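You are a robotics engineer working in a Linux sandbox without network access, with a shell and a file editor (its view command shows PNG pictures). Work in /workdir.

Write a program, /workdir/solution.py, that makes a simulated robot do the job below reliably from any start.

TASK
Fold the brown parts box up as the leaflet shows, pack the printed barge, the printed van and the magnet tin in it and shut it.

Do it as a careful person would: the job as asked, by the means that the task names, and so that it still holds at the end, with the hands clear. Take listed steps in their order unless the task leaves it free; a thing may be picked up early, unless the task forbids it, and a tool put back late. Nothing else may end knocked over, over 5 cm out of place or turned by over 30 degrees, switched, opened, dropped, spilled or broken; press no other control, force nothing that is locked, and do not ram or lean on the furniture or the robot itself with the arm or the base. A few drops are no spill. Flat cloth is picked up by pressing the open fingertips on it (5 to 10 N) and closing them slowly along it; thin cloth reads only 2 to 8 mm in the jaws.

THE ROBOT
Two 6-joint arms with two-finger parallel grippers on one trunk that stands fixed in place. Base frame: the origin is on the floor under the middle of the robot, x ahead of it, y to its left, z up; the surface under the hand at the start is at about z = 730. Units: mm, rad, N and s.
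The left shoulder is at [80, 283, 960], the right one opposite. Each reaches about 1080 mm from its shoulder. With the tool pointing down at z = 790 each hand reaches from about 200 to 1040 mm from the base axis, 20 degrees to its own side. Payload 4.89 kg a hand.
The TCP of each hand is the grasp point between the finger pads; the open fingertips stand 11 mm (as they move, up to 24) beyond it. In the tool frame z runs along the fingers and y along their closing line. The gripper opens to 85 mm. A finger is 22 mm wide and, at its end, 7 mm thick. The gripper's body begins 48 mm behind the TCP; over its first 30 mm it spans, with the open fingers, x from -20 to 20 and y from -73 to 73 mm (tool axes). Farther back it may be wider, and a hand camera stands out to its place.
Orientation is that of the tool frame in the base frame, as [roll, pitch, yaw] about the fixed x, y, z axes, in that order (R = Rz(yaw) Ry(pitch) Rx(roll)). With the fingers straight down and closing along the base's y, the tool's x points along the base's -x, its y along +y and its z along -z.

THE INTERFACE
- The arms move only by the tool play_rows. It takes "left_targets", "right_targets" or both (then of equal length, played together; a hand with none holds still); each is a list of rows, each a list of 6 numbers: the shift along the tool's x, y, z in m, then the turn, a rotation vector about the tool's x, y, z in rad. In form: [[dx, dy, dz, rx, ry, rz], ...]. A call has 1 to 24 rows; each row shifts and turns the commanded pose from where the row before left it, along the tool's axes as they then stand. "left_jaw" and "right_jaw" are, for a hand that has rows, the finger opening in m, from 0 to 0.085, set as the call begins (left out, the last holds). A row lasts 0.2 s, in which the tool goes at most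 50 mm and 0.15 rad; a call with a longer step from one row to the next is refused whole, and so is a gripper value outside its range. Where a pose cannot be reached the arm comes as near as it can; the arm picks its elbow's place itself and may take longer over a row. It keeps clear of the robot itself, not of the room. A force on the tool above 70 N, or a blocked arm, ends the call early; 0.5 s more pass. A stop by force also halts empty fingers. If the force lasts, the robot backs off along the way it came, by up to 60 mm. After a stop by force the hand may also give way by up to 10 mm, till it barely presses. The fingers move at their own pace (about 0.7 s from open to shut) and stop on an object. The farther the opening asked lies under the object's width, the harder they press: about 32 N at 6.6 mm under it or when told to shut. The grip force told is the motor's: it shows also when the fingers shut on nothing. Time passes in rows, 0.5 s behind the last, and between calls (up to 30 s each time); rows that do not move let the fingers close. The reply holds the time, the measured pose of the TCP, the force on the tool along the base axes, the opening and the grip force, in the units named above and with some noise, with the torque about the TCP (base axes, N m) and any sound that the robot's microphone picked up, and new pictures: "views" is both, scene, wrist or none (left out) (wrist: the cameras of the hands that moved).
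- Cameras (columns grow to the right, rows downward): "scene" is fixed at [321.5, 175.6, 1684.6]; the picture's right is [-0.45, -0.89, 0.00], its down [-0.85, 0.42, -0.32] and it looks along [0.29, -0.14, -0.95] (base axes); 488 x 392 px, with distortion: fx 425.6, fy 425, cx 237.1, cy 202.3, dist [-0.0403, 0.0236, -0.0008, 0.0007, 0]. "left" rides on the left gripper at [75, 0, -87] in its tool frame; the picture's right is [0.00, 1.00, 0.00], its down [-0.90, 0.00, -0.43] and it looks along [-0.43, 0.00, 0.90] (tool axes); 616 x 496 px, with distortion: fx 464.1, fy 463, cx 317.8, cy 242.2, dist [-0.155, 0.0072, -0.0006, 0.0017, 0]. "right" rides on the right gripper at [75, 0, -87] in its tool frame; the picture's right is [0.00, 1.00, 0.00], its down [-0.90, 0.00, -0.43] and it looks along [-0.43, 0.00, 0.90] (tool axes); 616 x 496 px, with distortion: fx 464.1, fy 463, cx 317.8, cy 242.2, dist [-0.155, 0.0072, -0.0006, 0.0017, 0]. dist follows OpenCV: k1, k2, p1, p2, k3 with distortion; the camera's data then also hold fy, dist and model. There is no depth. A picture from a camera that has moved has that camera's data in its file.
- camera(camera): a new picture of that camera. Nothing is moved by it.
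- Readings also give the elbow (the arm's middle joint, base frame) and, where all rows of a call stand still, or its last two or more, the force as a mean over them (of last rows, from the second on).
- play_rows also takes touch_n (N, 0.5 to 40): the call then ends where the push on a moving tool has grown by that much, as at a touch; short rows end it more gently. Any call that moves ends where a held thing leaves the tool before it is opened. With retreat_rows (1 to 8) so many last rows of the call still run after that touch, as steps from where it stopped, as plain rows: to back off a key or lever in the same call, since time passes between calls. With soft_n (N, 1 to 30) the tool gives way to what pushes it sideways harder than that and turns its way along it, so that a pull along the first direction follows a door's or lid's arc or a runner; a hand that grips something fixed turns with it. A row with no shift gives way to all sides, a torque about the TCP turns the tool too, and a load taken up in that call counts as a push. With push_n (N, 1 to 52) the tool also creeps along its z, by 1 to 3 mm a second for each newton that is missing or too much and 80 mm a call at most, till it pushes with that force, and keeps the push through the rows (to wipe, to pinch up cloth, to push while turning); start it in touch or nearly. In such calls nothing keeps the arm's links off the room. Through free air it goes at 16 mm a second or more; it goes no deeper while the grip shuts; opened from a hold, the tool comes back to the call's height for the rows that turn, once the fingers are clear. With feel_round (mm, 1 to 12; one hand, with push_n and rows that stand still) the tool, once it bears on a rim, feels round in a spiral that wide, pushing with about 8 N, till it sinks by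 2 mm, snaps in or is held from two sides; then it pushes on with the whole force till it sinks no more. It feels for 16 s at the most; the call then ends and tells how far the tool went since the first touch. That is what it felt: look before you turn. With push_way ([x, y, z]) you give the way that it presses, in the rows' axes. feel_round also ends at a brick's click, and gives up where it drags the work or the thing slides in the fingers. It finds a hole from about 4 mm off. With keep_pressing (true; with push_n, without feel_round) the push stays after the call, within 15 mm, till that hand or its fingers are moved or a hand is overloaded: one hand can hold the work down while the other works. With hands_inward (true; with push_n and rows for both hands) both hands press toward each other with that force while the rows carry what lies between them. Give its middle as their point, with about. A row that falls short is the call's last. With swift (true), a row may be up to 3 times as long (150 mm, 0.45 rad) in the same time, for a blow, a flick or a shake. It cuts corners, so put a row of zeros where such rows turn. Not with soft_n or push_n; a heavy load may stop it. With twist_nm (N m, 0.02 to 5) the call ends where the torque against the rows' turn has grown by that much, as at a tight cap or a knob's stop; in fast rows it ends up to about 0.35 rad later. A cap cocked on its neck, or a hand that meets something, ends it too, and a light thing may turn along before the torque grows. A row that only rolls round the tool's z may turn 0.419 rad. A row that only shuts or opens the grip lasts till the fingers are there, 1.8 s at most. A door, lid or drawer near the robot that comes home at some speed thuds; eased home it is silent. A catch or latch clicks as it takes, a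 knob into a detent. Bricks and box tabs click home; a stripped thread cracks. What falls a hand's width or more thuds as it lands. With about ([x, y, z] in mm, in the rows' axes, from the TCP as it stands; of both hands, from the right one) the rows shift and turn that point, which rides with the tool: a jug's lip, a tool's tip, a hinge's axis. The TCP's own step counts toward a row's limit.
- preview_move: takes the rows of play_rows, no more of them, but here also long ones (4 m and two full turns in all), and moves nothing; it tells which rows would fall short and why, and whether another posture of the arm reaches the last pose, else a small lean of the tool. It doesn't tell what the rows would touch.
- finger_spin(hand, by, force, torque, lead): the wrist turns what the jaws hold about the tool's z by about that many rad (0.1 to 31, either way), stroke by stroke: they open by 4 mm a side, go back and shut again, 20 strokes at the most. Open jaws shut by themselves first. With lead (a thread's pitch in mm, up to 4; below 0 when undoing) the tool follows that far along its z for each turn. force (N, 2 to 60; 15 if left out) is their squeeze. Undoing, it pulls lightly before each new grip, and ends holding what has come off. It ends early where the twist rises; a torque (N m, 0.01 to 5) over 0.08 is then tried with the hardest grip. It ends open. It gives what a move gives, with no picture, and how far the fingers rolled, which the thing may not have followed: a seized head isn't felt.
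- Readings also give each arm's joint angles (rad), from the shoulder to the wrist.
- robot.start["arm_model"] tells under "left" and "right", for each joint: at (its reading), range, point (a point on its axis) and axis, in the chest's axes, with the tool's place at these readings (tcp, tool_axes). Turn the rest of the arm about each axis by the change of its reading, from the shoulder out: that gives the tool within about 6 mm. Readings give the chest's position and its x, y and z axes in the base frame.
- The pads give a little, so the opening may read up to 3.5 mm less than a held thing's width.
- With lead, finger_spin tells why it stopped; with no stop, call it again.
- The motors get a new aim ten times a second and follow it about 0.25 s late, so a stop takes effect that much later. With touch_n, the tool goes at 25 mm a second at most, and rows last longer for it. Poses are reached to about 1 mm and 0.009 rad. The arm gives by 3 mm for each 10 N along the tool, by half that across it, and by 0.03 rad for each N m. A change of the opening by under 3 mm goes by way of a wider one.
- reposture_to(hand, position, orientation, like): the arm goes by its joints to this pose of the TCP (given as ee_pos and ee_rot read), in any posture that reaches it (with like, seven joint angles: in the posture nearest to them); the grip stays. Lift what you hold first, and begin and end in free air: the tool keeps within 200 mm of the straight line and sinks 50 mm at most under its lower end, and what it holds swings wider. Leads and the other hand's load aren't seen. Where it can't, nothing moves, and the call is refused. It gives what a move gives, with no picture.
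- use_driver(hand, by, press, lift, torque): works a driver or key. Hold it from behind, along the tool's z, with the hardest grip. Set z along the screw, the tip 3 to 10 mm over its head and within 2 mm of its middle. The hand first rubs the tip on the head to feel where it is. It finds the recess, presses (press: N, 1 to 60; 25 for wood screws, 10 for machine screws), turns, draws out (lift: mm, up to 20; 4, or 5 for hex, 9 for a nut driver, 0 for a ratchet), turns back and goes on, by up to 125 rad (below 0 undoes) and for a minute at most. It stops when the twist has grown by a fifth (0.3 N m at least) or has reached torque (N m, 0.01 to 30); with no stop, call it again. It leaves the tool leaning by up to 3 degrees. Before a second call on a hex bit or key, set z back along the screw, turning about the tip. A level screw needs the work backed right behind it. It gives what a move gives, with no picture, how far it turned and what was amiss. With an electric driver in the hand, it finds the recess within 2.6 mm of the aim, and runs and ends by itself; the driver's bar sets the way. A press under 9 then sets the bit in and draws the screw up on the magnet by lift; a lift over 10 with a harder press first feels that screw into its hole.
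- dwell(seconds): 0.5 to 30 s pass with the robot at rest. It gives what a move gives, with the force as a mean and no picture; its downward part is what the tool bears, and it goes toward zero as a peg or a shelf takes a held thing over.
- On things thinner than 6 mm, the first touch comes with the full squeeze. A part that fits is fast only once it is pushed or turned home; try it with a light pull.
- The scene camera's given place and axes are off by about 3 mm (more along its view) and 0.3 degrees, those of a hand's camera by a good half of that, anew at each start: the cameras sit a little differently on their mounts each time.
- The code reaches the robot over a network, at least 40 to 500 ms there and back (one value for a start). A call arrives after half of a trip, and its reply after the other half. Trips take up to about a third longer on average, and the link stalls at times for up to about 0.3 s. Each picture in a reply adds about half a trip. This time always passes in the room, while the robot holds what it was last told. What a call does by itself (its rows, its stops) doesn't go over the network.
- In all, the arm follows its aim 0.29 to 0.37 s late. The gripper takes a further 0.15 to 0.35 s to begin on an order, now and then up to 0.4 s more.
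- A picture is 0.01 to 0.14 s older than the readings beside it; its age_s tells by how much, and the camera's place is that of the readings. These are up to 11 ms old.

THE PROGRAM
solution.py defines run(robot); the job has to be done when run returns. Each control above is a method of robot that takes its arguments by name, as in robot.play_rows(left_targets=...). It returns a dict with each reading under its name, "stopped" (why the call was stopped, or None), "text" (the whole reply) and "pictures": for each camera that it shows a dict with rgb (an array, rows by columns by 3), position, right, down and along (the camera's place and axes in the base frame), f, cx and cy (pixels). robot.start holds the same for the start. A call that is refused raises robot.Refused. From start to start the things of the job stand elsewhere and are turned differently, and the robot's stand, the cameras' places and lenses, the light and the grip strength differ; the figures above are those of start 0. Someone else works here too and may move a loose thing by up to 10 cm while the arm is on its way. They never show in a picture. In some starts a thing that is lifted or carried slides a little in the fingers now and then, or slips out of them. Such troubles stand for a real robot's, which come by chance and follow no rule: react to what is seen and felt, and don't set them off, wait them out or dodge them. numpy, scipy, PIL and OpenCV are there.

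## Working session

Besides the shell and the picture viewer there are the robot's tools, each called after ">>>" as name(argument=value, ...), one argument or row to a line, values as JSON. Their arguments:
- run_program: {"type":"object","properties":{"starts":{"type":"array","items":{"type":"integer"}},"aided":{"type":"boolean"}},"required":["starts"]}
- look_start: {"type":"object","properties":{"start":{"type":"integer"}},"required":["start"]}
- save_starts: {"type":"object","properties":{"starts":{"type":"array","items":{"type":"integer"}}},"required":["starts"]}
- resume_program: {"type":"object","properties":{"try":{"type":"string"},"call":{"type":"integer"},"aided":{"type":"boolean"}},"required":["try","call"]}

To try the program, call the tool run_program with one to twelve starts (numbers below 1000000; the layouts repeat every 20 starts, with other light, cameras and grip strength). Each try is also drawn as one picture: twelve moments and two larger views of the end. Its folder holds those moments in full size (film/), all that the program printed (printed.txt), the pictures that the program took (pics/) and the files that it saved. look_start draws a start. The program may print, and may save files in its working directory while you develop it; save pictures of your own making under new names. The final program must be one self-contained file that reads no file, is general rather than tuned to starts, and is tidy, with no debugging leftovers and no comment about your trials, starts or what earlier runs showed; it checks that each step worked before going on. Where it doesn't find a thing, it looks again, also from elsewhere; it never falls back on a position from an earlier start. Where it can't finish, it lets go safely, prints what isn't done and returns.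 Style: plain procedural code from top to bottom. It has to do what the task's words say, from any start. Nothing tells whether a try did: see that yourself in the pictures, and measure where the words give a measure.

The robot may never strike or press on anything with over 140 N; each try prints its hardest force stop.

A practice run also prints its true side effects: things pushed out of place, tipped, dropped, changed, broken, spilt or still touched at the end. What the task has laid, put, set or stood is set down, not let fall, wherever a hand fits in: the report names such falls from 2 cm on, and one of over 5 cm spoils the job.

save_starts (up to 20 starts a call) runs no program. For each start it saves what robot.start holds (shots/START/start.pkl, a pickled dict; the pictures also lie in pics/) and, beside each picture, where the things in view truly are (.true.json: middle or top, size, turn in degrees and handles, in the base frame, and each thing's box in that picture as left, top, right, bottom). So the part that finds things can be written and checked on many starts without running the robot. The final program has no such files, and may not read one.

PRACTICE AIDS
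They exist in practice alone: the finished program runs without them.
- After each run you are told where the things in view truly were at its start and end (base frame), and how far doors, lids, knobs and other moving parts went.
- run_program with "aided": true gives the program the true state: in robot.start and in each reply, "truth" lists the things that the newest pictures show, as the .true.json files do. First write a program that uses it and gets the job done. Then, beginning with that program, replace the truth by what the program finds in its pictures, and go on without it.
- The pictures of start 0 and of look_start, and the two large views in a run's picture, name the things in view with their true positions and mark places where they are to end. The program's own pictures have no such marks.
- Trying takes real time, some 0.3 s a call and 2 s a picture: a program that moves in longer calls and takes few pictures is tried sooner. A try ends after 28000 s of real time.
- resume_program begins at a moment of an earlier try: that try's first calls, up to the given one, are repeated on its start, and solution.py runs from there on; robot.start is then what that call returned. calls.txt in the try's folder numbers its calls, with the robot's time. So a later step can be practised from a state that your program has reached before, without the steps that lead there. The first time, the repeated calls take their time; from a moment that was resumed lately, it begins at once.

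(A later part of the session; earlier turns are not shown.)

```bash
cd /workdir; ls; wc -l src/*.py; cat tmp/build.sh
```

```text
__pycache__
dev
pics
runs
shots
solution.py
src
start0
tmp
   71 src/dev.py
  149 src/p1_base.py
   76 src/p2_arm.py
  177 src/p3_vision.py
   98 src/p4_map.py
  161 src/p5_paths.py
  133 src/p6_plan.py
  397 src/p7_motion.py
  487 src/p8_steps.py
   96 src/p9_run.py
 1845 total
cd /workdir; cat src/p[0-9]*.py src/dev.py $1 > solution.py; python3 -m py_compile solution.py && python3 -m pyflakes solution.py 2>/dev/null | head
```

```bash
cd /workdir; cat src/p1_base.py src/p2*.py
```

```text
"""Fold the parts box, pack the barge, the van and the tin in it, and shut it.

Lengths are in mm, forces in N and angles in degrees.  A pose is a 4 x 4 matrix.  The box
frame lies on the table under the middle of the box's floor, x to its right, y toward its lid.
"""
from contextlib import suppress
from itertools import product
from types import SimpleNamespace

import cv2
import numpy as np
from scipy.spatial import cKDTree
from scipy.spatial.transform import Rotation

HANDS = {'left': 1, 'right': -1}
OTHER = {'left': 'right', 'right': 'left'}
UP = np.array([0.0, 0.0, 1.0])
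FRONT, BACK = (0, -1), (0, 1)
CARD = 3.0
TRIES = 5
MAP_MIDDLE, MAP_HALF = (600, -100), 800
CELL = 0.4  # map cells to the mm

# Each item: its length, width and height, then its middle and the heading of its length in the
# box, and whether the jaws close along its length.
ITEMS = {
    'van': ((48, 24, 19), (27, -16), 0, False),
    'barge': ((86, 31, 18), (-40, 4), 90, False),
    'tin': ((54, 40, 17), (27, 26), 0, True),
}


def both_halves(points):
    """An outline that is symmetric in x, from its right half."""
    return points + [(-x, y) for x, y in points[::-1]]


# Each panel of the flat blank: its parent, a point of its crease, the way out from it, its outline.
PANELS = {
    'floor': (None, None, None, both_halves([(81.5, -61.5), (81.5, 61.5)])),
    'front wall': ('floor', (0, -61.5), FRONT, both_halves([(83, -106.5), (83, -61.5)])),
    'wall top': ('front wall', (0, -106.5), FRONT, both_halves([(78.5, -113.2), (78.5, -106.5)])),
    'inner wall': ('wall top', (0, -113.2), FRONT, both_halves(
        [(27, -156), (27, -159), (62, -159), (62, -156), (76, -156), (76, -113.2)])),
    'back wall': ('floor', (0, 61.5), BACK, both_halves([(83, 61.5), (83, 106.5)])),
    'lid': ('back wall', (0, 106.5), BACK, both_halves([(77, 106.5), (77, 219.6)])),
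    'flap': ('lid', (0, 219.6), BACK, both_halves([(72, 219.6), (72, 240), (60, 257)])),
}
for _name, _sign in (('right', 1), ('left', -1)):
    for _panel, _parent, (_x, _y), (_dx, _dy), _outline in (
        ('side', 'floor', (81.5, 0), (1, 0), [(81.5, -58.5), (126.5, -58.5), (126.5, 58.5), (81.5, 58.5)]),
        ('front ear', _name + ' side', (104, -58.5), FRONT,
         [(84.5, -58.5), (84.5, -116), (115, -116), (124.5, -96), (124.5, -58.5)]),
        ('back ear', _name + ' side', (104, 58.5), BACK,
         [(84.5, 58.5), (84.5, 110.5), (115, 110.5), (124.5, 91), (124.5, 58.5)]),
        ('wing', 'lid', (77, 176), (1, 0),
         [(77, 113), (93, 119), (102, 131), (114.5, 153), (114.5, 199), (77, 213)]),
    ):
        PANELS[f'{_name} {_panel}'] = (
            _parent, (_sign * _x, _y), (_sign * _dx, _dy), [(_sign * x, y) for x, y in _outline])

LOCKED_FRONT = {'front wall': 89, 'wall top': 86, 'inner wall': 93}
SPRUNG_FRONT = {'front wall': 50, 'wall top': 45, 'inner wall': 55}

state = SimpleNamespace()


class Trouble(Exception):
    """A step could not be done."""


# ------------------------------------------------------------------------------------ geometry

def unit(vector):
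    vector = np.asarray(vector, float)
    return vector / np.linalg.norm(vector, axis=-1, keepdims=True)


def heading(angle):
    return np.array([np.cos(np.radians(angle)), np.sin(np.radians(angle))])


def bearing(vector):
    return np.degrees(np.arctan2(vector[1], vector[0]))


def wrapped(angle, period=360):
    return (angle + period / 2) % period - period / 2


def level(xy, z=0.0):
    return np.array([xy[0], xy[1], z], float)


def pose(position, axes):
    matrix = np.eye(4)
    matrix[:3, :3], matrix[:3, 3] = axes, position
    return matrix


def shifted(poses, offset):
    return pose(offset, np.eye(3)) @ poses


def raised(poses, height):
    return shifted(poses, UP * height)


def backed(poses, distance):
    return poses @ pose(-UP * distance, np.eye(3))


def carried(frame, points):
    return np.asarray(points, float) @ frame[:3, :3].T + frame[:3, 3]


def table_frame(place):
    """The frame on the table at a place (x, y, heading)."""
    cos, sin = heading(place[2])
    return pose(level(place, state.table), [[cos, -sin, 0], [sin, cos, 0], [0, 0, 1]])


def tool_axes(out, lean=0.0):
    """Fingers down, the camera toward `out`, and the wrist leaning that way."""
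    out = unit(level(out))
    cos, sin = heading(lean)
    x, z = out * cos - UP * sin, -out * sin - UP * cos
    return np.column_stack([x, np.cross(z, x), z])


def tip_depth(opening):
    """How far the fingertips stand beyond the TCP."""
    return np.sqrt(57.15 ** 2 - (opening / 2 - 4.9) ** 2) - 32.05


def box_faces(folds):
    """Both faces of every panel in the box frame, for the given crease angles."""
    frames, faces = {}, {}
    for name, (parent, crease, out, outline) in PANELS.items():
        frames[name] = frames.get(parent, np.eye(4))
        if folds.get(name):
            turn = cv2.Rodrigues(np.array([out[1], -out[0], 0]) * np.radians(folds[name]))[0]
            pivot = level(crease, CARD / 2)
            frames[name] = frames[name] @ pose(pivot - turn @ pivot, turn)
        corners = [(x, y, z) for z in (0, CARD) for x, y in outline]
        faces[name] = carried(frames[name], corners).reshape(2, -1, 3)
    return faces


# ----------------------------------------------------------------------------------- arm model

FINGER_SPHERES = slice(5, 13)


def arm_joints(hand, poses):
    """The arm's joint points for each tool pose, and how many mm it is from the end of its reach."""
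    side = HANDS[hand]
    base = np.array([60.0, 420.0 * side, 960.0])
    along = poses[:, :3, 2]
    wrist = poses[:, :3, 3] - 242 * along
    offset = wrist - base
    radius = np.hypot(offset[:, 0], offset[:, 1])
    pan = np.arctan2(offset[:, 1], offset[:, 0]) + side * np.arcsin(np.minimum(134 / radius, 1))
    ahead = np.column_stack([np.cos(pan), np.sin(pan), 0 * pan])
    inward = side * np.cross(ahead, UP)
    link = side * unit(np.cross(inward, along))
    bend = wrist - 100 * link
    forward, upward = ((bend - base) * ahead).sum(1), bend[:, 2] - base[2]
    span = np.hypot(forward, upward)
    rise = np.arctan2(upward, forward) + np.arccos(
        np.clip((425 ** 2 + span ** 2 - 392 ** 2) / (850 * span), -1, 1))
    elbow = base + 425 * (ahead * np.cos(rise)[:, None] + UP * np.sin(rise)[:, None])
    spin = np.degrees(np.arctan2((link * poses[:, :3, 1]).sum(1), -(link * poses[:, :3, 0]).sum(1)))
    spare = np.min([800 - span, span - 140, radius - 190, 4 * (172 - abs(spin))], axis=0)
    return SimpleNamespace(base=base, inward=inward, elbow=elbow, bend=bend, wrist=wrist, link=link,
                           spin=spin, spare=spare)


def arm_spheres(hand, poses, opening=0.0):
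    """Spheres that cover the gripper closely and the arm's links with some room to spare."""
    finger = opening / 2
    gripper = [(0, 0, -60, 34), (0, 0, -100, 40), (0, 0, -140, 42), (78, 0, -94, 28), (-38, 0, -99, 24)]
    for side in (1, -1):
        gripper += [(0, side * (finger + 3), tip_depth(opening) - 11, 12), (0, side * (finger + 5), -8, 14),
                    (0, side * (14 + 0.9 * finger), -28, 19), (0, side * (42 + finger / 5), -58, 22)]
    gripper = np.array(gripper, float)
    centres = [np.einsum('nij,kj->nki', poses[:, :3, :3], gripper[:, :3]) + poses[:, None, :3, 3]]
    radii = [gripper[:, 3]]
    arm = arm_joints(hand, poses)
    along, inward = poses[:, :3, 2], arm.inward
    for start, end, count, radius in (
        (arm.wrist + 55 * along, arm.wrist - 20 * along, 3, 52),
        (arm.wrist - 50 * arm.link, arm.bend - 10 * arm.link, 2, 52),
        (arm.bend - 45 * inward, arm.bend - 145 * inward, 3, 52),
        (arm.bend - 127 * inward, arm.elbow + 7 * inward, 8, 52),
        (arm.elbow + 20 * inward, arm.elbow + 150 * inward, 3, 70),
        (arm.elbow + 138 * inward, arm.base + 138 * inward, 6, 68),
    ):
        centres.append(np.linspace(start, end, count, axis=1))
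        radii.append(np.full(count, radius))
    return np.concatenate(centres, 1), np.concatenate(radii), arm.spare


def clearance(hand, poses, opening=0.0, obstacles=(), other=None):
    """For each pose, the arm's least distance from its limits, the obstacles and the other arm."""
    centres, radii, least = arm_spheres(hand, np.reshape(poses, (-1, 4, 4)), opening)
    beyond_bar = np.maximum(centres[..., [0, 2]] - [160, 800], 0)
    least = np.minimum(least, (np.linalg.norm(beyond_bar, axis=-1) - radii).min(1))
    for tree in obstacles:
        least = np.minimum(least, (tree.query(centres, distance_upper_bound=130)[0] - radii).min(1) - 4)
    if other is not None:
        gaps = np.linalg.norm(centres[:, :, None] - other[0][0], axis=-1) - radii[:, None] - other[1]
        least = np.minimum(least, gaps.min((1, 2)))
    return least


def measured(hand):
    turn = Rotation.from_euler('xyz', state.reading[hand + '_ee_rot'])
    return pose(state.reading[hand + '_ee_pos'], turn.as_matrix())


def spheres_now(hand):
    return arm_spheres(hand, measured(hand)[None], np.clip(state.reading[hand + '_opening'], 0, 85))
```

```bash
cd /workdir; cat src/p3*.py src/p4*.py
```

```text
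# -------------------------------------------------------------------------------------- vision

def top_view(picture, middle, half, scale, height=0.0):
    """The picture laid on a level plane: a square of the table with `scale` pixels a mm."""
    camera = np.array(picture['position'], float)
    axes = np.array([picture['right'], picture['down'], picture['along']], float)
    lens = np.array([[picture['f'], 0, picture['cx']], [0, picture['fy'], picture['cy']], [0, 0, 1]])
    size = int(2 * half * scale)
    corner = np.array(middle[:2], float) - half
    plane = state.table + height
    to_ray = axes @ np.column_stack([[1 / scale, 0, 0], [0, 1 / scale, 0], level(corner, plane) - camera])
    columns, rows = np.meshgrid(np.arange(size), np.arange(size))
    rays = np.dstack([columns, rows, np.ones_like(rows)]) @ to_ray.T
    u, v = cv2.initUndistortRectifyMap(lens, np.array(picture['dist'], float), np.linalg.inv(to_ray),
                                       np.eye(3), (size, size), cv2.CV_32FC1)
    rgb = np.asarray(picture['rgb'], np.float32)
    seen = (np.hypot(rays[..., 0], rays[..., 1]) < 1.15 * rays[..., 2]) & (u > 2) & (v > 2)
    seen &= (u < rgb.shape[1] - 3) & (v < rgb.shape[0] - 3)
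    rays = unit(rays).astype(np.float32)
    for centre, radius in picture['arms']:
        toward = (axes @ (centre - camera)).astype(np.float32)
        if toward[2] > radius:
            seen &= rays @ toward < np.sqrt(toward @ toward - radius ** 2)
    logs = np.log(cv2.remap(cv2.GaussianBlur(rgb, (0, 0), 0.7), u, v, cv2.INTER_LINEAR) + 4)
    return SimpleNamespace(camera=camera, corner=corner, scale=scale, plane=plane, seen=seen,
                           light=logs.mean(2), tint=logs[..., :2] - logs[..., 1:])


def view_pixels(view, points):
    """Where points in space show in a top view."""
    stretch = (view.camera[2] - view.plane) / np.maximum(view.camera[2] - points[..., 2:], 20)
    return (view.camera[:2] + (points[..., :2] - view.camera[:2]) * stretch - view.corner) * view.scale


def disc(radius):
    size = 2 * int(round(radius)) + 1
    return cv2.getStructuringElement(cv2.MORPH_ELLIPSE, (size, size))


def distance_from(mask):
    return cv2.distanceTransform(np.uint8(~mask), cv2.DIST_L2, 5)


def grown(mask, radius):
    return distance_from(mask) <= radius if radius >= 0 else distance_from(~mask) > -radius


def closed(mask, radius):
    return grown(grown(mask, radius), -radius)


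def opened(mask, radius):
    return grown(grown(mask, -radius), radius)


def hull(mask):
    filled = np.zeros(mask.shape, np.uint8)
    if mask.any():
        cv2.fillConvexPoly(filled, cv2.convexHull(cv2.findNonZero(np.uint8(mask))), 1)
    return filled > 0


def silhouette(view, place, folds, panels=PANELS):
    mask = np.zeros(view.seen.shape, np.uint8)
    frame, faces = table_frame(place), box_faces(folds)
    for name in panels:
        for face in view_pixels(view, carried(frame, faces[name])):
            cv2.fillPoly(mask, [np.int32(np.round(face * 16))], 1, cv2.LINE_8, 4)
    return mask.astype(bool)


def search_box(picture, middle, half):
    """Rough places of the box: the best match of its outline, either way round."""
    view = top_view(picture, middle, half + 290, 0.25)
    warmth = view.tint.sum(2)
    warmth = np.clip(warmth - np.percentile(warmth[view.seen], 25), 0.15, 0.5)
    warmth[~view.seen] = 0.3
    expected = middle if state.box is None else state.box
    stencil = SimpleNamespace(**vars(view))
    stencil.corner, stencil.seen = np.array(expected[:2]) - 290, np.zeros((145, 145), bool)
    matches = []
    for angle in range(0, 360, 5):
        inside = silhouette(stencil, (*expected[:2], angle), state.folds)
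        rim, ring = inside & ~grown(inside, -7), grown(inside, 5) & ~inside
        template = 0.7 * rim / rim.sum() + 0.3 * inside / inside.sum() - ring / ring.sum()
        _, score, _, at = cv2.minMaxLoc(cv2.matchTemplate(warmth, np.float32(template), cv2.TM_CCORR))
        matches.append((score, *(view.corner + 290 + np.array(at) / view.scale), angle))
    best = max(matches)
    turned = max(match for match in matches if abs(wrapped(match[3] - best[3])) > 150)
    return np.array(best[1:]), np.array(turned[1:])


def colours(view, inside):
    """The tints of the card and of the table round it, and the table's brightness."""
    core = grown(inside, -6 * view.scale) & view.seen
    ring = grown(inside, 45 * view.scale) & ~grown(inside, 8 * view.scale) & view.seen
    if min(core.sum(), ring.sum()) < 2000 * view.scale ** 2:
        return None
    warmth = view.tint.sum(2)
    ring &= warmth <= np.percentile(warmth[ring], 70)
    return SimpleNamespace(card=np.median(view.tint[core], 0), table=np.median(view.tint[ring], 0),
                           light=np.median(view.light[ring]))


def card_share(view, colour):
    """How far each pixel's tint lies from the table's (0) toward the card's (1), and how far aside."""
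    contrast = colour.card - colour.table
    relative = view.tint - colour.table
    return relative @ contrast / (contrast @ contrast), abs(relative @ unit([-contrast[1], contrast[0]]))


def card_evidence(view, colour):
    """+1 where the view shows card, -1 where it shows the table, 0 where it shows neither.

    Beyond the table's edge nothing counts, for the floor has the card's colour.
    """
    share, aside = card_share(view, colour)
    known = view.seen & (aside < 0.15) & (view.light > colour.light - 1.3)
    table = opened(known & (share < 0.3) & (view.light > colour.light - 0.45), 7 * view.scale)
    return np.float32(np.clip(3 * (share - 0.5), -1, 1) * (known & hull(table)))


def climb(score, values, strides, toll):
    """Improve values by ever shorter strides, each of which has to gain more than its toll."""
    best = score(values)
    for size in (6, 3, 1.5, 0.7, 0.3):
        improved = True
        while improved:
            improved = False
            for stride in np.vstack([strides, -strides]) * size:
                trial = score(values + stride)
                if trial > best + toll * size:
                    values, best, improved = values + stride, trial, True
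    return values


def fit_box(picture, place, folds, loose=()):
    """Fit the box to its silhouette, and tell how well its edge agrees.

    The place comes from the firm part of the outline.  The `loose` creases then keep their angles
    unless the picture speaks against them; a half raised lid is always fitted.
    """
    near = picture['position'][2] < state.table + 700
    view = top_view(picture, carried(table_frame(place), (0, 50, 0)), 270, 1.0 if near else 0.6)
    colour = colours(view, silhouette(view, place, folds))
    if colour is None or (colour.card - colour.table).sum() < 0.2:
        return SimpleNamespace(place=place, folds=folds, agreement=0.0)
    evidence = card_evidence(view, colour)
    springy = ['lid'] if 0 < folds.get('lid', 0) < 60 else []
    names = [*loose, *(name for name in springy if name not in loose)]
    angles = expected = np.array([folds.get(name, 0) for name in names], float)
    tolls = np.array([200 * (name not in springy) for name in names]) * view.scale ** 2
    turns = np.eye(len(names))
    strides = np.diag([1, 1, 0.35])
    strides[2, :2] = heading(place[2]) * 0.3

    def outline(place, angles):
        return silhouette(view, place, {**folds, **dict(zip(names, angles))})

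    def merit(angles):
        return evidence[outline(place, angles)].sum() - tolls @ np.minimum(abs(angles - expected) / 8, 1)

    for _ in range(2 if names else 1):
        inside, firm = outline(place, angles), evidence.copy()
        for turn in np.vstack([turns, -turns]) * 8:
            firm[grown(opened(outline(place, angles + turn) != inside, 1), 8 * view.scale)] = 0
        place = climb(lambda trial: firm[outline(trial, angles)].sum(), np.array(place, float), strides, 2)
        choices = [[angle, *(range(0, 91, 18) if name in loose else ())] for name, angle in zip(names, expected)]
        angles = climb(merit, max(np.array(list(product(*choices))), key=merit), 2 * turns, 12)
    inside = outline(place, angles)
    within = evidence[grown(inside, -1 * view.scale) & ~grown(inside, -5 * view.scale)]
    beyond = evidence[grown(inside, 5 * view.scale) & ~grown(inside, 1 * view.scale)]
    agreement = (within.sum() - beyond.sum()) / (abs(within).sum() + abs(beyond).sum() + 200)
    return SimpleNamespace(place=place, folds={**folds, **dict(zip(names, angles))},
                           agreement=agreement, colour=colour)


def part_with(mask, seed, least):
    """The connected parts of a mask that share at least so many cells with the seed."""
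    _, labels = cv2.connectedComponents(np.uint8(mask), connectivity=4)
    return mask & np.isin(labels, np.flatnonzero(np.bincount(labels[seed], minlength=1) >= least))


def slope(view, blur):
    """The change of brightness for each mm."""
    return np.hypot(*np.gradient(cv2.GaussianBlur(view.light, (0, 0), blur * view.scale))) * view.scale


def add_to_map(picture):
    """Note where this picture shows bare table, the green mat and printed leaflets."""
    colour = state.colours[picture['name']]
    view = top_view(picture, MAP_MIDDLE, MAP_HALF, CELL)
    box = silhouette(view, state.box, state.folds)
    tint, light, change = view.tint - colour.table, view.light - colour.light, slope(view, 2.5)
    plain = view.seen & (abs(tint).max(2) < 0.11) & (light > -0.6) & (change < 0.004)
    seed = grown(box, 30 * CELL) | grown(state.bare, -40 * CELL)
    bare = grown(part_with(grown(plain, -3 * CELL), seed, 300 * CELL ** 2), 6 * CELL)
    pale = view.seen & (abs(tint).max(2) < 0.2) & (light > -0.35) & ~bare
    printed = (change > 0.012) & grown(opened(pale, 8 * CELL), 8 * CELL) & ~grown(box, 15 * CELL)
    leaflet = opened(closed(printed, 45 * CELL) & ~opened(bare, 10 * CELL), 48 * CELL)
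    state.bare |= bare
    state.covered |= grown(box, 8 * CELL)
    state.leaflets |= grown(leaflet, 20 * CELL) & ~bare & ~box
    state.mat |= opened(view.seen & (tint[..., 0] < -0.25) & (tint[..., 1] > 0), 8 * CELL)


def finish_map():
    """Work out where the table bears the box, and a cloud of points over all that stands on it.

    Only the broad part round the box counts as room: past a narrow neck, the grey may be a wall's.
    """
    mat = closed(state.mat, 120 * CELL)
    taken = mat | (state.leaflets & ~state.bare)
    support = closed(state.bare | state.covered, 50 * CELL) & hull(state.bare) & ~taken
    state.support = part_with(opened(support, 25 * CELL), state.covered, 1)
    beyond = distance_from(part_with(opened(support, 110 * CELL), state.covered, 1)) / CELL
    state.room = distance_from(~state.support | (beyond > 42)) / CELL
    state.gap = distance_from(taken) / CELL
    height = np.where(grown(mat, -15 * CELL), np.where(beyond < 230, 40, 200), 0.0)
    height = np.where(state.leaflets & ~state.bare & (beyond < 330), np.minimum(1.4 * beyond, 270), height)
    rows, columns = np.nonzero(height[::4, ::4] > 0)
    xy = np.column_stack([columns, rows]) * 4 / CELL + np.subtract(MAP_MIDDLE, MAP_HALF)
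    state.scenery = cKDTree(np.column_stack([xy, state.table + height[::4, ::4][rows, columns]]))


def on_map(layer, points):
    cells = np.round((np.asarray(points)[..., :2] - np.subtract(MAP_MIDDLE, MAP_HALF)) * CELL).astype(int)
    cells = np.clip(cells, 0, len(layer) - 1)
    return layer[cells[..., 1], cells[..., 0]]


def item_evidence(view, colour):
    """For each item, how much each pixel looks like it, from 0 to 1.

    The van is pink, the tin blue with a white label, and the barge a bluer grey than the table;
    on the box's floor, any grey will do.
    """
    tint, light, mm = view.tint - colour.table, view.light - colour.light, view.scale
    red, yellow = tint[..., 0], tint[..., 1]
    lit = view.seen & (light > -1.5)
    pink = lit & (red > 0.2) & (yellow < 0.4 * red)
    blue = opened(lit & (red + yellow < -0.19) & (yellow < -0.09), 1.5 * mm)
    grey = lit & (abs(tint).max(2) < 0.14)
    label = grey & (light - cv2.morphologyEx(light, cv2.MORPH_OPEN, disc(20 * mm)) > 0.3)
    tin = closed(blue | (opened(label, 8 * mm) & grown(blue, 28 * mm)), 16 * mm)
    cold = np.clip(-cv2.GaussianBlur(red + yellow, (0, 0), 1.0 * mm) / 0.065, -0.5, 1.3)
    barge = np.where(silhouette(view, state.box, state.folds, ['floor']),
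                     lit & ~pink & (card_share(view, colour)[0] < 0.5), cold * (grey & (light > -0.8)))
    return {'van': pink, 'tin': tin, 'barge': barge * ~grown(tin, 8 * mm)}


def find_items(picture, names, middle, half, scale, least):
    """The places of those of these items that the picture shows on the table."""
    view = top_view(picture, middle, half, scale, height=11)
    reach = int(65 * scale)
    xs, ys = np.meshgrid(*[np.arange(-reach, reach + 1) / scale] * 2)
    cells = np.dstack(np.meshgrid(*[np.arange(len(view.seen))] * 2)) / scale + view.corner
    possible = on_map(grown(state.support, 40 * CELL), cells) & view.seen
    found, evidence = {}, item_evidence(view, state.colours[picture['name']])
    for name in names:
        length, width, _ = ITEMS[name][0]
        matches = []
        for angle in range(0, 180, 3):
            cos, sin = heading(angle)
            outside = np.maximum(abs(xs * cos + ys * sin) - length / 2, abs(ys * cos - xs * sin) - width / 2)
            inside = np.clip(0.5 - outside / 4, 0, 1)
            ring = np.clip(1 - abs(outside - 11) / 9, 0, 1)
            scores = cv2.filter2D(np.float32(evidence[name]), -1, inside / inside.sum() - ring / ring.sum())
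            _, score, _, at = cv2.minMaxLoc(scores * possible)
            matches.append((score, *(view.corner + np.array(at) / scale), angle))
        if max(matches)[0] > least:
            found[name] = np.array(max(matches)[1:])
    return found
```

```bash
cd /workdir; cat src/p5*.py src/p6*.py
```

```text
# ------------------------------------------------------------------- tool paths in the box frame

FLOOR_EDGE = 61.5
WALL = 45.0
LID = 114.6
TAB = 36


def fingers(crease, out, point, lean=0.0, corner=-1):
    """Shut fingers, narrow side to the box, with the tip's inner (-1) or outer (+1) corner at a
    point given as (outward, upward) from a crease."""
    axes = tool_axes(out, lean)
    where = level(crease, CARD / 2) + level(out) * point[0] + UP * point[1]
    return pose(where - axes @ (10 * corner, 0, 23), axes)


def at_front(point, lean, corner=-1):
    return fingers((0, -FLOOR_EDGE), FRONT, point, lean, corner)


def at_back(point, lean, corner=-1):
    return fingers((0, FLOOR_EDGE), BACK, point, lean, corner)


def behind(angle, distance):
    """Where the tip's corner is when it bears on the outer face of a panel raised to this angle."""
    return distance * heading(angle) - 2.5 * heading(angle + 90)


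def on_lid(wall, lid, distance):
    return WALL * heading(wall) + behind(wall + lid, distance)


def sweep_path(crease, out, length, top, lean=20, depth=11):
    """Get under a panel that stands off the table, and fold it over to `top`."""
    path = []
    for angle in np.linspace(15, top, int((top - 15) / 7) + 2):
        tilt = max(0, min(np.interp(angle, [25, 60], [lean - 10, lean]), 174 - angle))
        if angle < 90 - tilt:
            point = (length * heading(angle) - 1.5 * heading(angle + 90)
                     - depth * heading(90 - tilt) + heading(-tilt))
        else:
            point = behind(angle, length - depth)
        lowest = 20 * np.sin(np.radians(tilt)) + 3.5
        if angle < 57 and point[1] < lowest:
            point = point + (lowest - point[1]) * np.array([np.tan(np.radians(tilt)), 1])
        path.append(fingers(crease, out, point, tilt))
    return np.array([shifted(path[0], level(out) * 8)] + path)


def ear_path(side, end):
    """Swing an ear of a raised side inward, far enough that it springs back to square."""
    crease = np.array([side * 84.5, end * 58.5, 16])
    tip = np.array([(a * x, b * y, 0) for x, y in ((11, 6.5), (7, 12)) for a in (1, -1) for b in (1, -1)])
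    path = []
    for angle in np.linspace(-60, 162, 25):
        axes = tool_axes((side, 0), np.interp(angle, [90, 150], [10, -2]))
        cos, sin = heading(angle)
        along, normal = np.array([-side * sin, end * cos, 0]), np.array([-side * cos, -end * sin, 0])
        where = crease + 38 * along - normal * (1.5 + (tip @ axes.T @ normal).max())
        path.append(pose(where - 24 * axes[:, 2], axes))


def inner_wall_path():
    """Carry the front wall up by its inner wall, then roll that over the ears and down inside."""
    carry = (((98, 11), 10), ((90, 11), 10), ((84, 22), 10), ((75, 36), 10), ((58, 54), 10), ((38, 69), 10),
             ((17, 76), 8), ((-7, 73), 4), ((-27, 62), 0), ((-35, 54), 0))
    roll = ((-17, 47), (-17, 40), (-20, 34), (-23, 27), (-24, 18), (-25, 11))
    return np.array([at_front(point, lean) for point, lean in carry] + [at_front(point, 0, 1) for point in roll])


def at_inner_wall(point):
    return at_front(point, -7, 1)


def astride_tab(way, point=(1.5, 6), lean=0, width=10):
    """Jaws across the front wall at a tab, the outer fingertip at a point (outward, upward) from its crease."""
    tilt = Rotation.from_euler('x', lean, degrees=True).as_matrix()
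    tip = np.array([TAB * way, -FLOOR_EDGE - point[0], CARD / 2 + point[1]])
    return pose(tip + tilt @ (0, width / 2, tip_depth(width)), tilt @ tool_axes((way, 0)))


def holding(tip, out, lean=30):
    axes = tool_axes(out, lean)
    return pose(np.array(tip, float) - 24 * axes[:, 2], axes)


def approach(hold):
    return raised(backed(hold, 50), 15)


def wall_top_holds(way):
    """Ways to press on the top of the front wall, leaning away from the hand that holds its inner wall."""
    return np.array([fingers((-68 * way, -56.5), heading(90 + 90 * way + turn), (0, 61), lean, 1)
                     for turn in (0, 25, -25, 45, -45) for lean in (40, 50)])


def holds_at(point, away):
    """Ways to pin the flat card at a point, leaning more or less away from the other hand."""
    return np.array([holding(level(point, CARD + 11), heading(bearing(away) + turn))
                     for turn in (0, 30, -30, 60, -60)])


GATHER_FRONT = (((1, 20), 45, 65), ((1, 21), 43, 52), ((1, 22), 30, 42), ((1, 22), 15, 34), ((1, 19), 3, 27),
                ((1, 12), 0, 20), ((1.5, 6), 0, 16))
WALL_HOLD = holding((0, -52.5, 62), FRONT, 45)
RAISE_BACK_WALL = np.array(
    [*sweep_path((0, FLOOR_EDGE + WALL), BACK, LID, 66, lean=38, depth=14)]
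    + [at_back(on_lid(*place), lean) for place, lean in (
        ((0, 70, 50), 38), ((0, 72, 20), 40), ((5, 65, 20), 40), ((20, 52, 24), 38), ((40, 45, 30), 34),
        ((60, 42, 36), 30), ((80, 42, 43), 30), ((92, 44, 50), 30))])
LEAVE_BACK_WALL = np.array([at_back(on_lid(*place), 30) for place in ((70, 35, 40), (45, 25, 35), (30, 20, 30))])
BRING_LID = np.array(
    [at_back(on_lid(*place), 30) for place in (
        (35, 30, 25), (45, 35, 25), (55, 42, 25), (65, 48, 25), (75, 52, 25), (86, 54, 27), (89, 56, 40),
        (89, 57, 62))])
TUCK_FLAP = np.array([at_front((-FLOOR_EDGE - y, z - CARD / 2), 6)
                      for y, z in ((-85, 84), (-72, 82), (-66, 75), (-58, 64), (-49, 53))])
LEAVE_FLAP = np.array([at_front((18, 58), 6), at_front((38, 88), 30)])
LOWER_LID = np.array([at_back(on_lid(89, lid, 42), 30, 1) for lid in (63, 69, 75, 81)])
PRESS_LID = np.array([at_back(on_lid(89, lid, distance), 30, 1) for lid, distance in ((87, 44), (92, 50))])


def step(out, holds, footing, *ways):
    """What the planner needs to know of a step: the way out, the holder's choices, the points where
    the worker needs the table, and for each way to do it the worker's paths."""
    return SimpleNamespace(out=out, holds=holds, footing=footing,
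                           ways=[np.concatenate([[*path[::3], path[-1]] for path in paths]) for paths in ways])


def side_step(side):
    crease, out = (81.5 * side, 0), (side, 0)
    paths = [[fingers(crease, out, (WALL + 6, 0))], sweep_path(crease, out, WALL, 160),
             ear_path(side, -1), ear_path(side, 1), [raised(ear_path(side, end)[0], 55) for end in (-1, 1)]]
    return step(out, holds_at((-18 * side, 0), (-side, 0)), [(145 * side, 0)], paths)


def wing_step(side):
    crease, out = (77 * side, 176), (side, 0)
    paths = [[fingers(crease, out, (43.5, 0))], sweep_path(crease, out, 37.5, 170, depth=9)]
    return step(out, holds_at((-14 * side, 162), (-side, 0)), [(133 * side, 176)], paths)


STEPS = {
    'right side': side_step(1),
    'left side': side_step(-1),
    'front': step(FRONT, holds_at((0, 44), BACK), [(0, -171)], *[
        [[at_front((100, 0), 0)], inner_wall_path(), [at_inner_wall((-19, 11))], [astride_tab(way)]]
        for way in (1, -1)]),
    'half-raised front': step(FRONT, holds_at((0, 44), BACK), [], *[
        [[backed(astride_tab(way, (46, 20), 45, 80), 50)], [astride_tab(way, *place) for place in GATHER_FRONT]]
        for way in (1, -1)]),
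    'right wing': wing_step(1),
    'left wing': wing_step(-1),
    'flap': step(BACK, holds_at((0, 145), FRONT), [(0, 275)], [[at_back((202, 0), 0)], [at_back((176, 34), 0)]]),
    'lid': step(BACK, WALL_HOLD[None], [(0, 275)],
                [[at_back((205, 5), 0)], [backed(RAISE_BACK_WALL[0], 30)], RAISE_BACK_WALL, BRING_LID, PRESS_LID]),
}


# ------------------------------------------------------------------------------------ planning

def face_points(corners, spacing):
    """Points spread over a flat convex face."""
    rim = np.concatenate([np.linspace(a, b, int(np.linalg.norm(b - a) / spacing) + 2)
                          for a, b in zip(corners, np.roll(corners, 1, 0))])
    middle = corners.mean(0)
    rings = int(np.linalg.norm(corners - middle, axis=1).max() / spacing) + 2
    return np.linspace(rim, middle[None], rings).reshape(-1, 3)


def box_points(folds, spacing=14):
    return np.concatenate([face_points(faces[1], spacing) for faces in box_faces(folds).values()])


def item_points(name, place):
    length, width, height = ITEMS[name][0]
    corners = np.array([(1, 1, 2), (1, -1, 2), (-1, -1, 2), (-1, 1, 2)]) * (length, width, height) / 2
    return carried(table_frame(place), face_points(corners, 10))


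def wall_top_hold(hand, way, frame):
    """The hand's best pose to press on the front wall while the other holds its inner wall, and its room."""
    holds = wall_top_holds(way)
    room = np.min([clearance(hand, frame @ poses, 0, [state.scenery], arm_spheres(OTHER[hand], (frame @ other)[None]))
                   for poses in (raised(holds, -14), approach(holds))
                   for other in (at_inner_wall((-9, 2)), raised(astride_tab(way), 35))], axis=0)
    return holds[np.argmax(np.minimum(room, 3))], room.max()


def cast(name, place):
    """The best worker, hold and way for a step with the box at this place, and the room they leave."""
    task, frame = STEPS[name], table_frame(place)
    options = []
    for worker in HANDS:
        holder = OTHER[worker]
        holding_room = np.minimum(*(clearance(holder, frame @ poses, 0, [state.scenery])
                                    for poses in (task.holds, approach(task.holds))))
        for way, poses in zip((1, -1), task.ways):
            working_room = clearance(worker, frame @ poses, 0, [state.scenery]).min()
            if 'front' in name and working_room > -20:
                working_room = min(working_room, wall_top_hold(holder, way, frame)[1])
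            for index, hold in enumerate(frame @ task.holds):
                room = min(working_room, holding_room[index])
                if room > -20:
                    room = min(room, clearance(worker, frame @ poses, other=arm_spheres(holder, hold[None])).min())
                options.append((min(room, 25) - 0.5 * index, room, worker, index, way))
    _, room, worker, index, way = max(options)
    return SimpleNamespace(room=room, worker=worker, holder=OTHER[worker], hold=task.holds[index], way=way)


def slide_path(place):
    """The places that the box passes on its way to this one, turning about the blank's middle."""
    ends = np.array([state.box, place])
    ends[:, :2] += [49 * heading(end[2] + 90) for end in ends]
    path = np.linspace(*ends, 9)
    path[:, :2] -= [49 * heading(between[2] + 90) for between in path]
    return path


def slide_holds(place):
    """Where the hands press to slide the box there: one hand will do unless it has to turn."""
    frames = np.array([table_frame(between) for between in slide_path(place)])
    on_floor = [holding((0, -15, CARD + 2), heading(angle), 12) for angle in (-90, -45, -135, 0, 180)]
    on_lid_ = [holding((0, y, CARD + 2), heading(angle), 12) for y in (190, 135) for angle in (90, 45, 135, 0, 180)]
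    for hand in sorted(HANDS, key=lambda hand: -HANDS[hand] * state.box[1]):
        for hold in on_floor:
            if clearance(hand, frames @ hold, 0, [state.scenery]).min() < 3:
                continue
            if place[2] == state.box[2]:
                return {hand: hold}
            for second in on_lid_:
                borne = on_map(state.room, (frames @ second)[:, :3, 3]).min() > 10
                if borne and all(
                        clearance(OTHER[hand], frame @ second, 0, [state.scenery],
                                  arm_spheres(hand, (frame @ hold)[None]))[0] > 3 for frame in frames[::2]):
                    return {hand: hold, OTHER[hand]: second}
    return None


def keep_out(names, place):
    """Where no item may lie while the box is brought to this place and these steps are done there."""
    low = []
    for name in names:
        centres, radii, _ = arm_spheres('left', np.concatenate(STEPS[name].ways))
        low.append(centres[centres[..., 2] - radii < 24])
    points = [carried(table_frame(place), np.concatenate(low))]
    if np.any(place != state.box):
        card = box_points(state.folds)
        points += [carried(table_frame(between), card) for between in slide_path(place)]
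    return cKDTree(np.concatenate(points)[:, :2])


def in_the_way(zone, name, place, margin=20):
    return zone.query(item_points(name, place)[:, :2])[0].min() < margin


def best_place(names):
    """The place, as near as may be, where the table and the arms allow these steps."""
    outline = np.concatenate([faces[0] for faces in box_faces(state.folds).values()])
    footing = np.array([level(point) for name in names for point in STEPS[name].footing]
                       + [(x, y, 0) for x in (-75, 75) for y in (-55, 55)])
    shifts = np.mgrid[-300:301:15, -300:301:15].reshape(2, -1).T
    travel = np.linalg.norm(shifts, axis=1)
    options = []
    for turn in (0, 20, -20, 40, -40, 60, -60, 80, -80):
        frame = table_frame(state.box + (0, 0, turn))
        room = on_map(state.room, shifts[:, None] + carried(frame, footing)[:, :2]).min(1)
        gap = on_map(state.gap, shifts[:, None] + carried(frame, outline)[:, :2]).min(1)
        cost = (0.2 * travel + 20 * ((travel > 0) | (turn != 0)) + 25 * (turn != 0) + 0.5 * abs(turn)
                + 4 * np.maximum(12 - room, 0) + 4 * np.maximum(12 - gap, 0))
        options += [(cost[i], *shifts[i], turn) for i in np.flatnonzero((room > 0) & (gap > 0))]
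    least, best = np.inf, None
    for cost, *change in sorted(options)[:1500]:
        if cost >= least:
            break
        place = state.box + change
        gaps = [on_map(state.gap, carried(table_frame(between), outline)).min() for between in slide_path(place)]
        cost += np.inf if min(gaps) < min(gaps[0], 5) else 0
        for name in names[::-1]:
            if cost < least:
                room = cast(name, place).room
                cost += np.inf if room < 0 else 6 * max(7 - room, 0)
        if cost < least:
            zone = keep_out(names, place)
            cost += 30 * sum(in_the_way(zone, *item) for item in state.items.items())
        if cost < least and (not any(change) or slide_holds(place)):
            least, best = cost, place
    if best is None:
        raise Trouble('there is no room on the table to go on')
    return best
```

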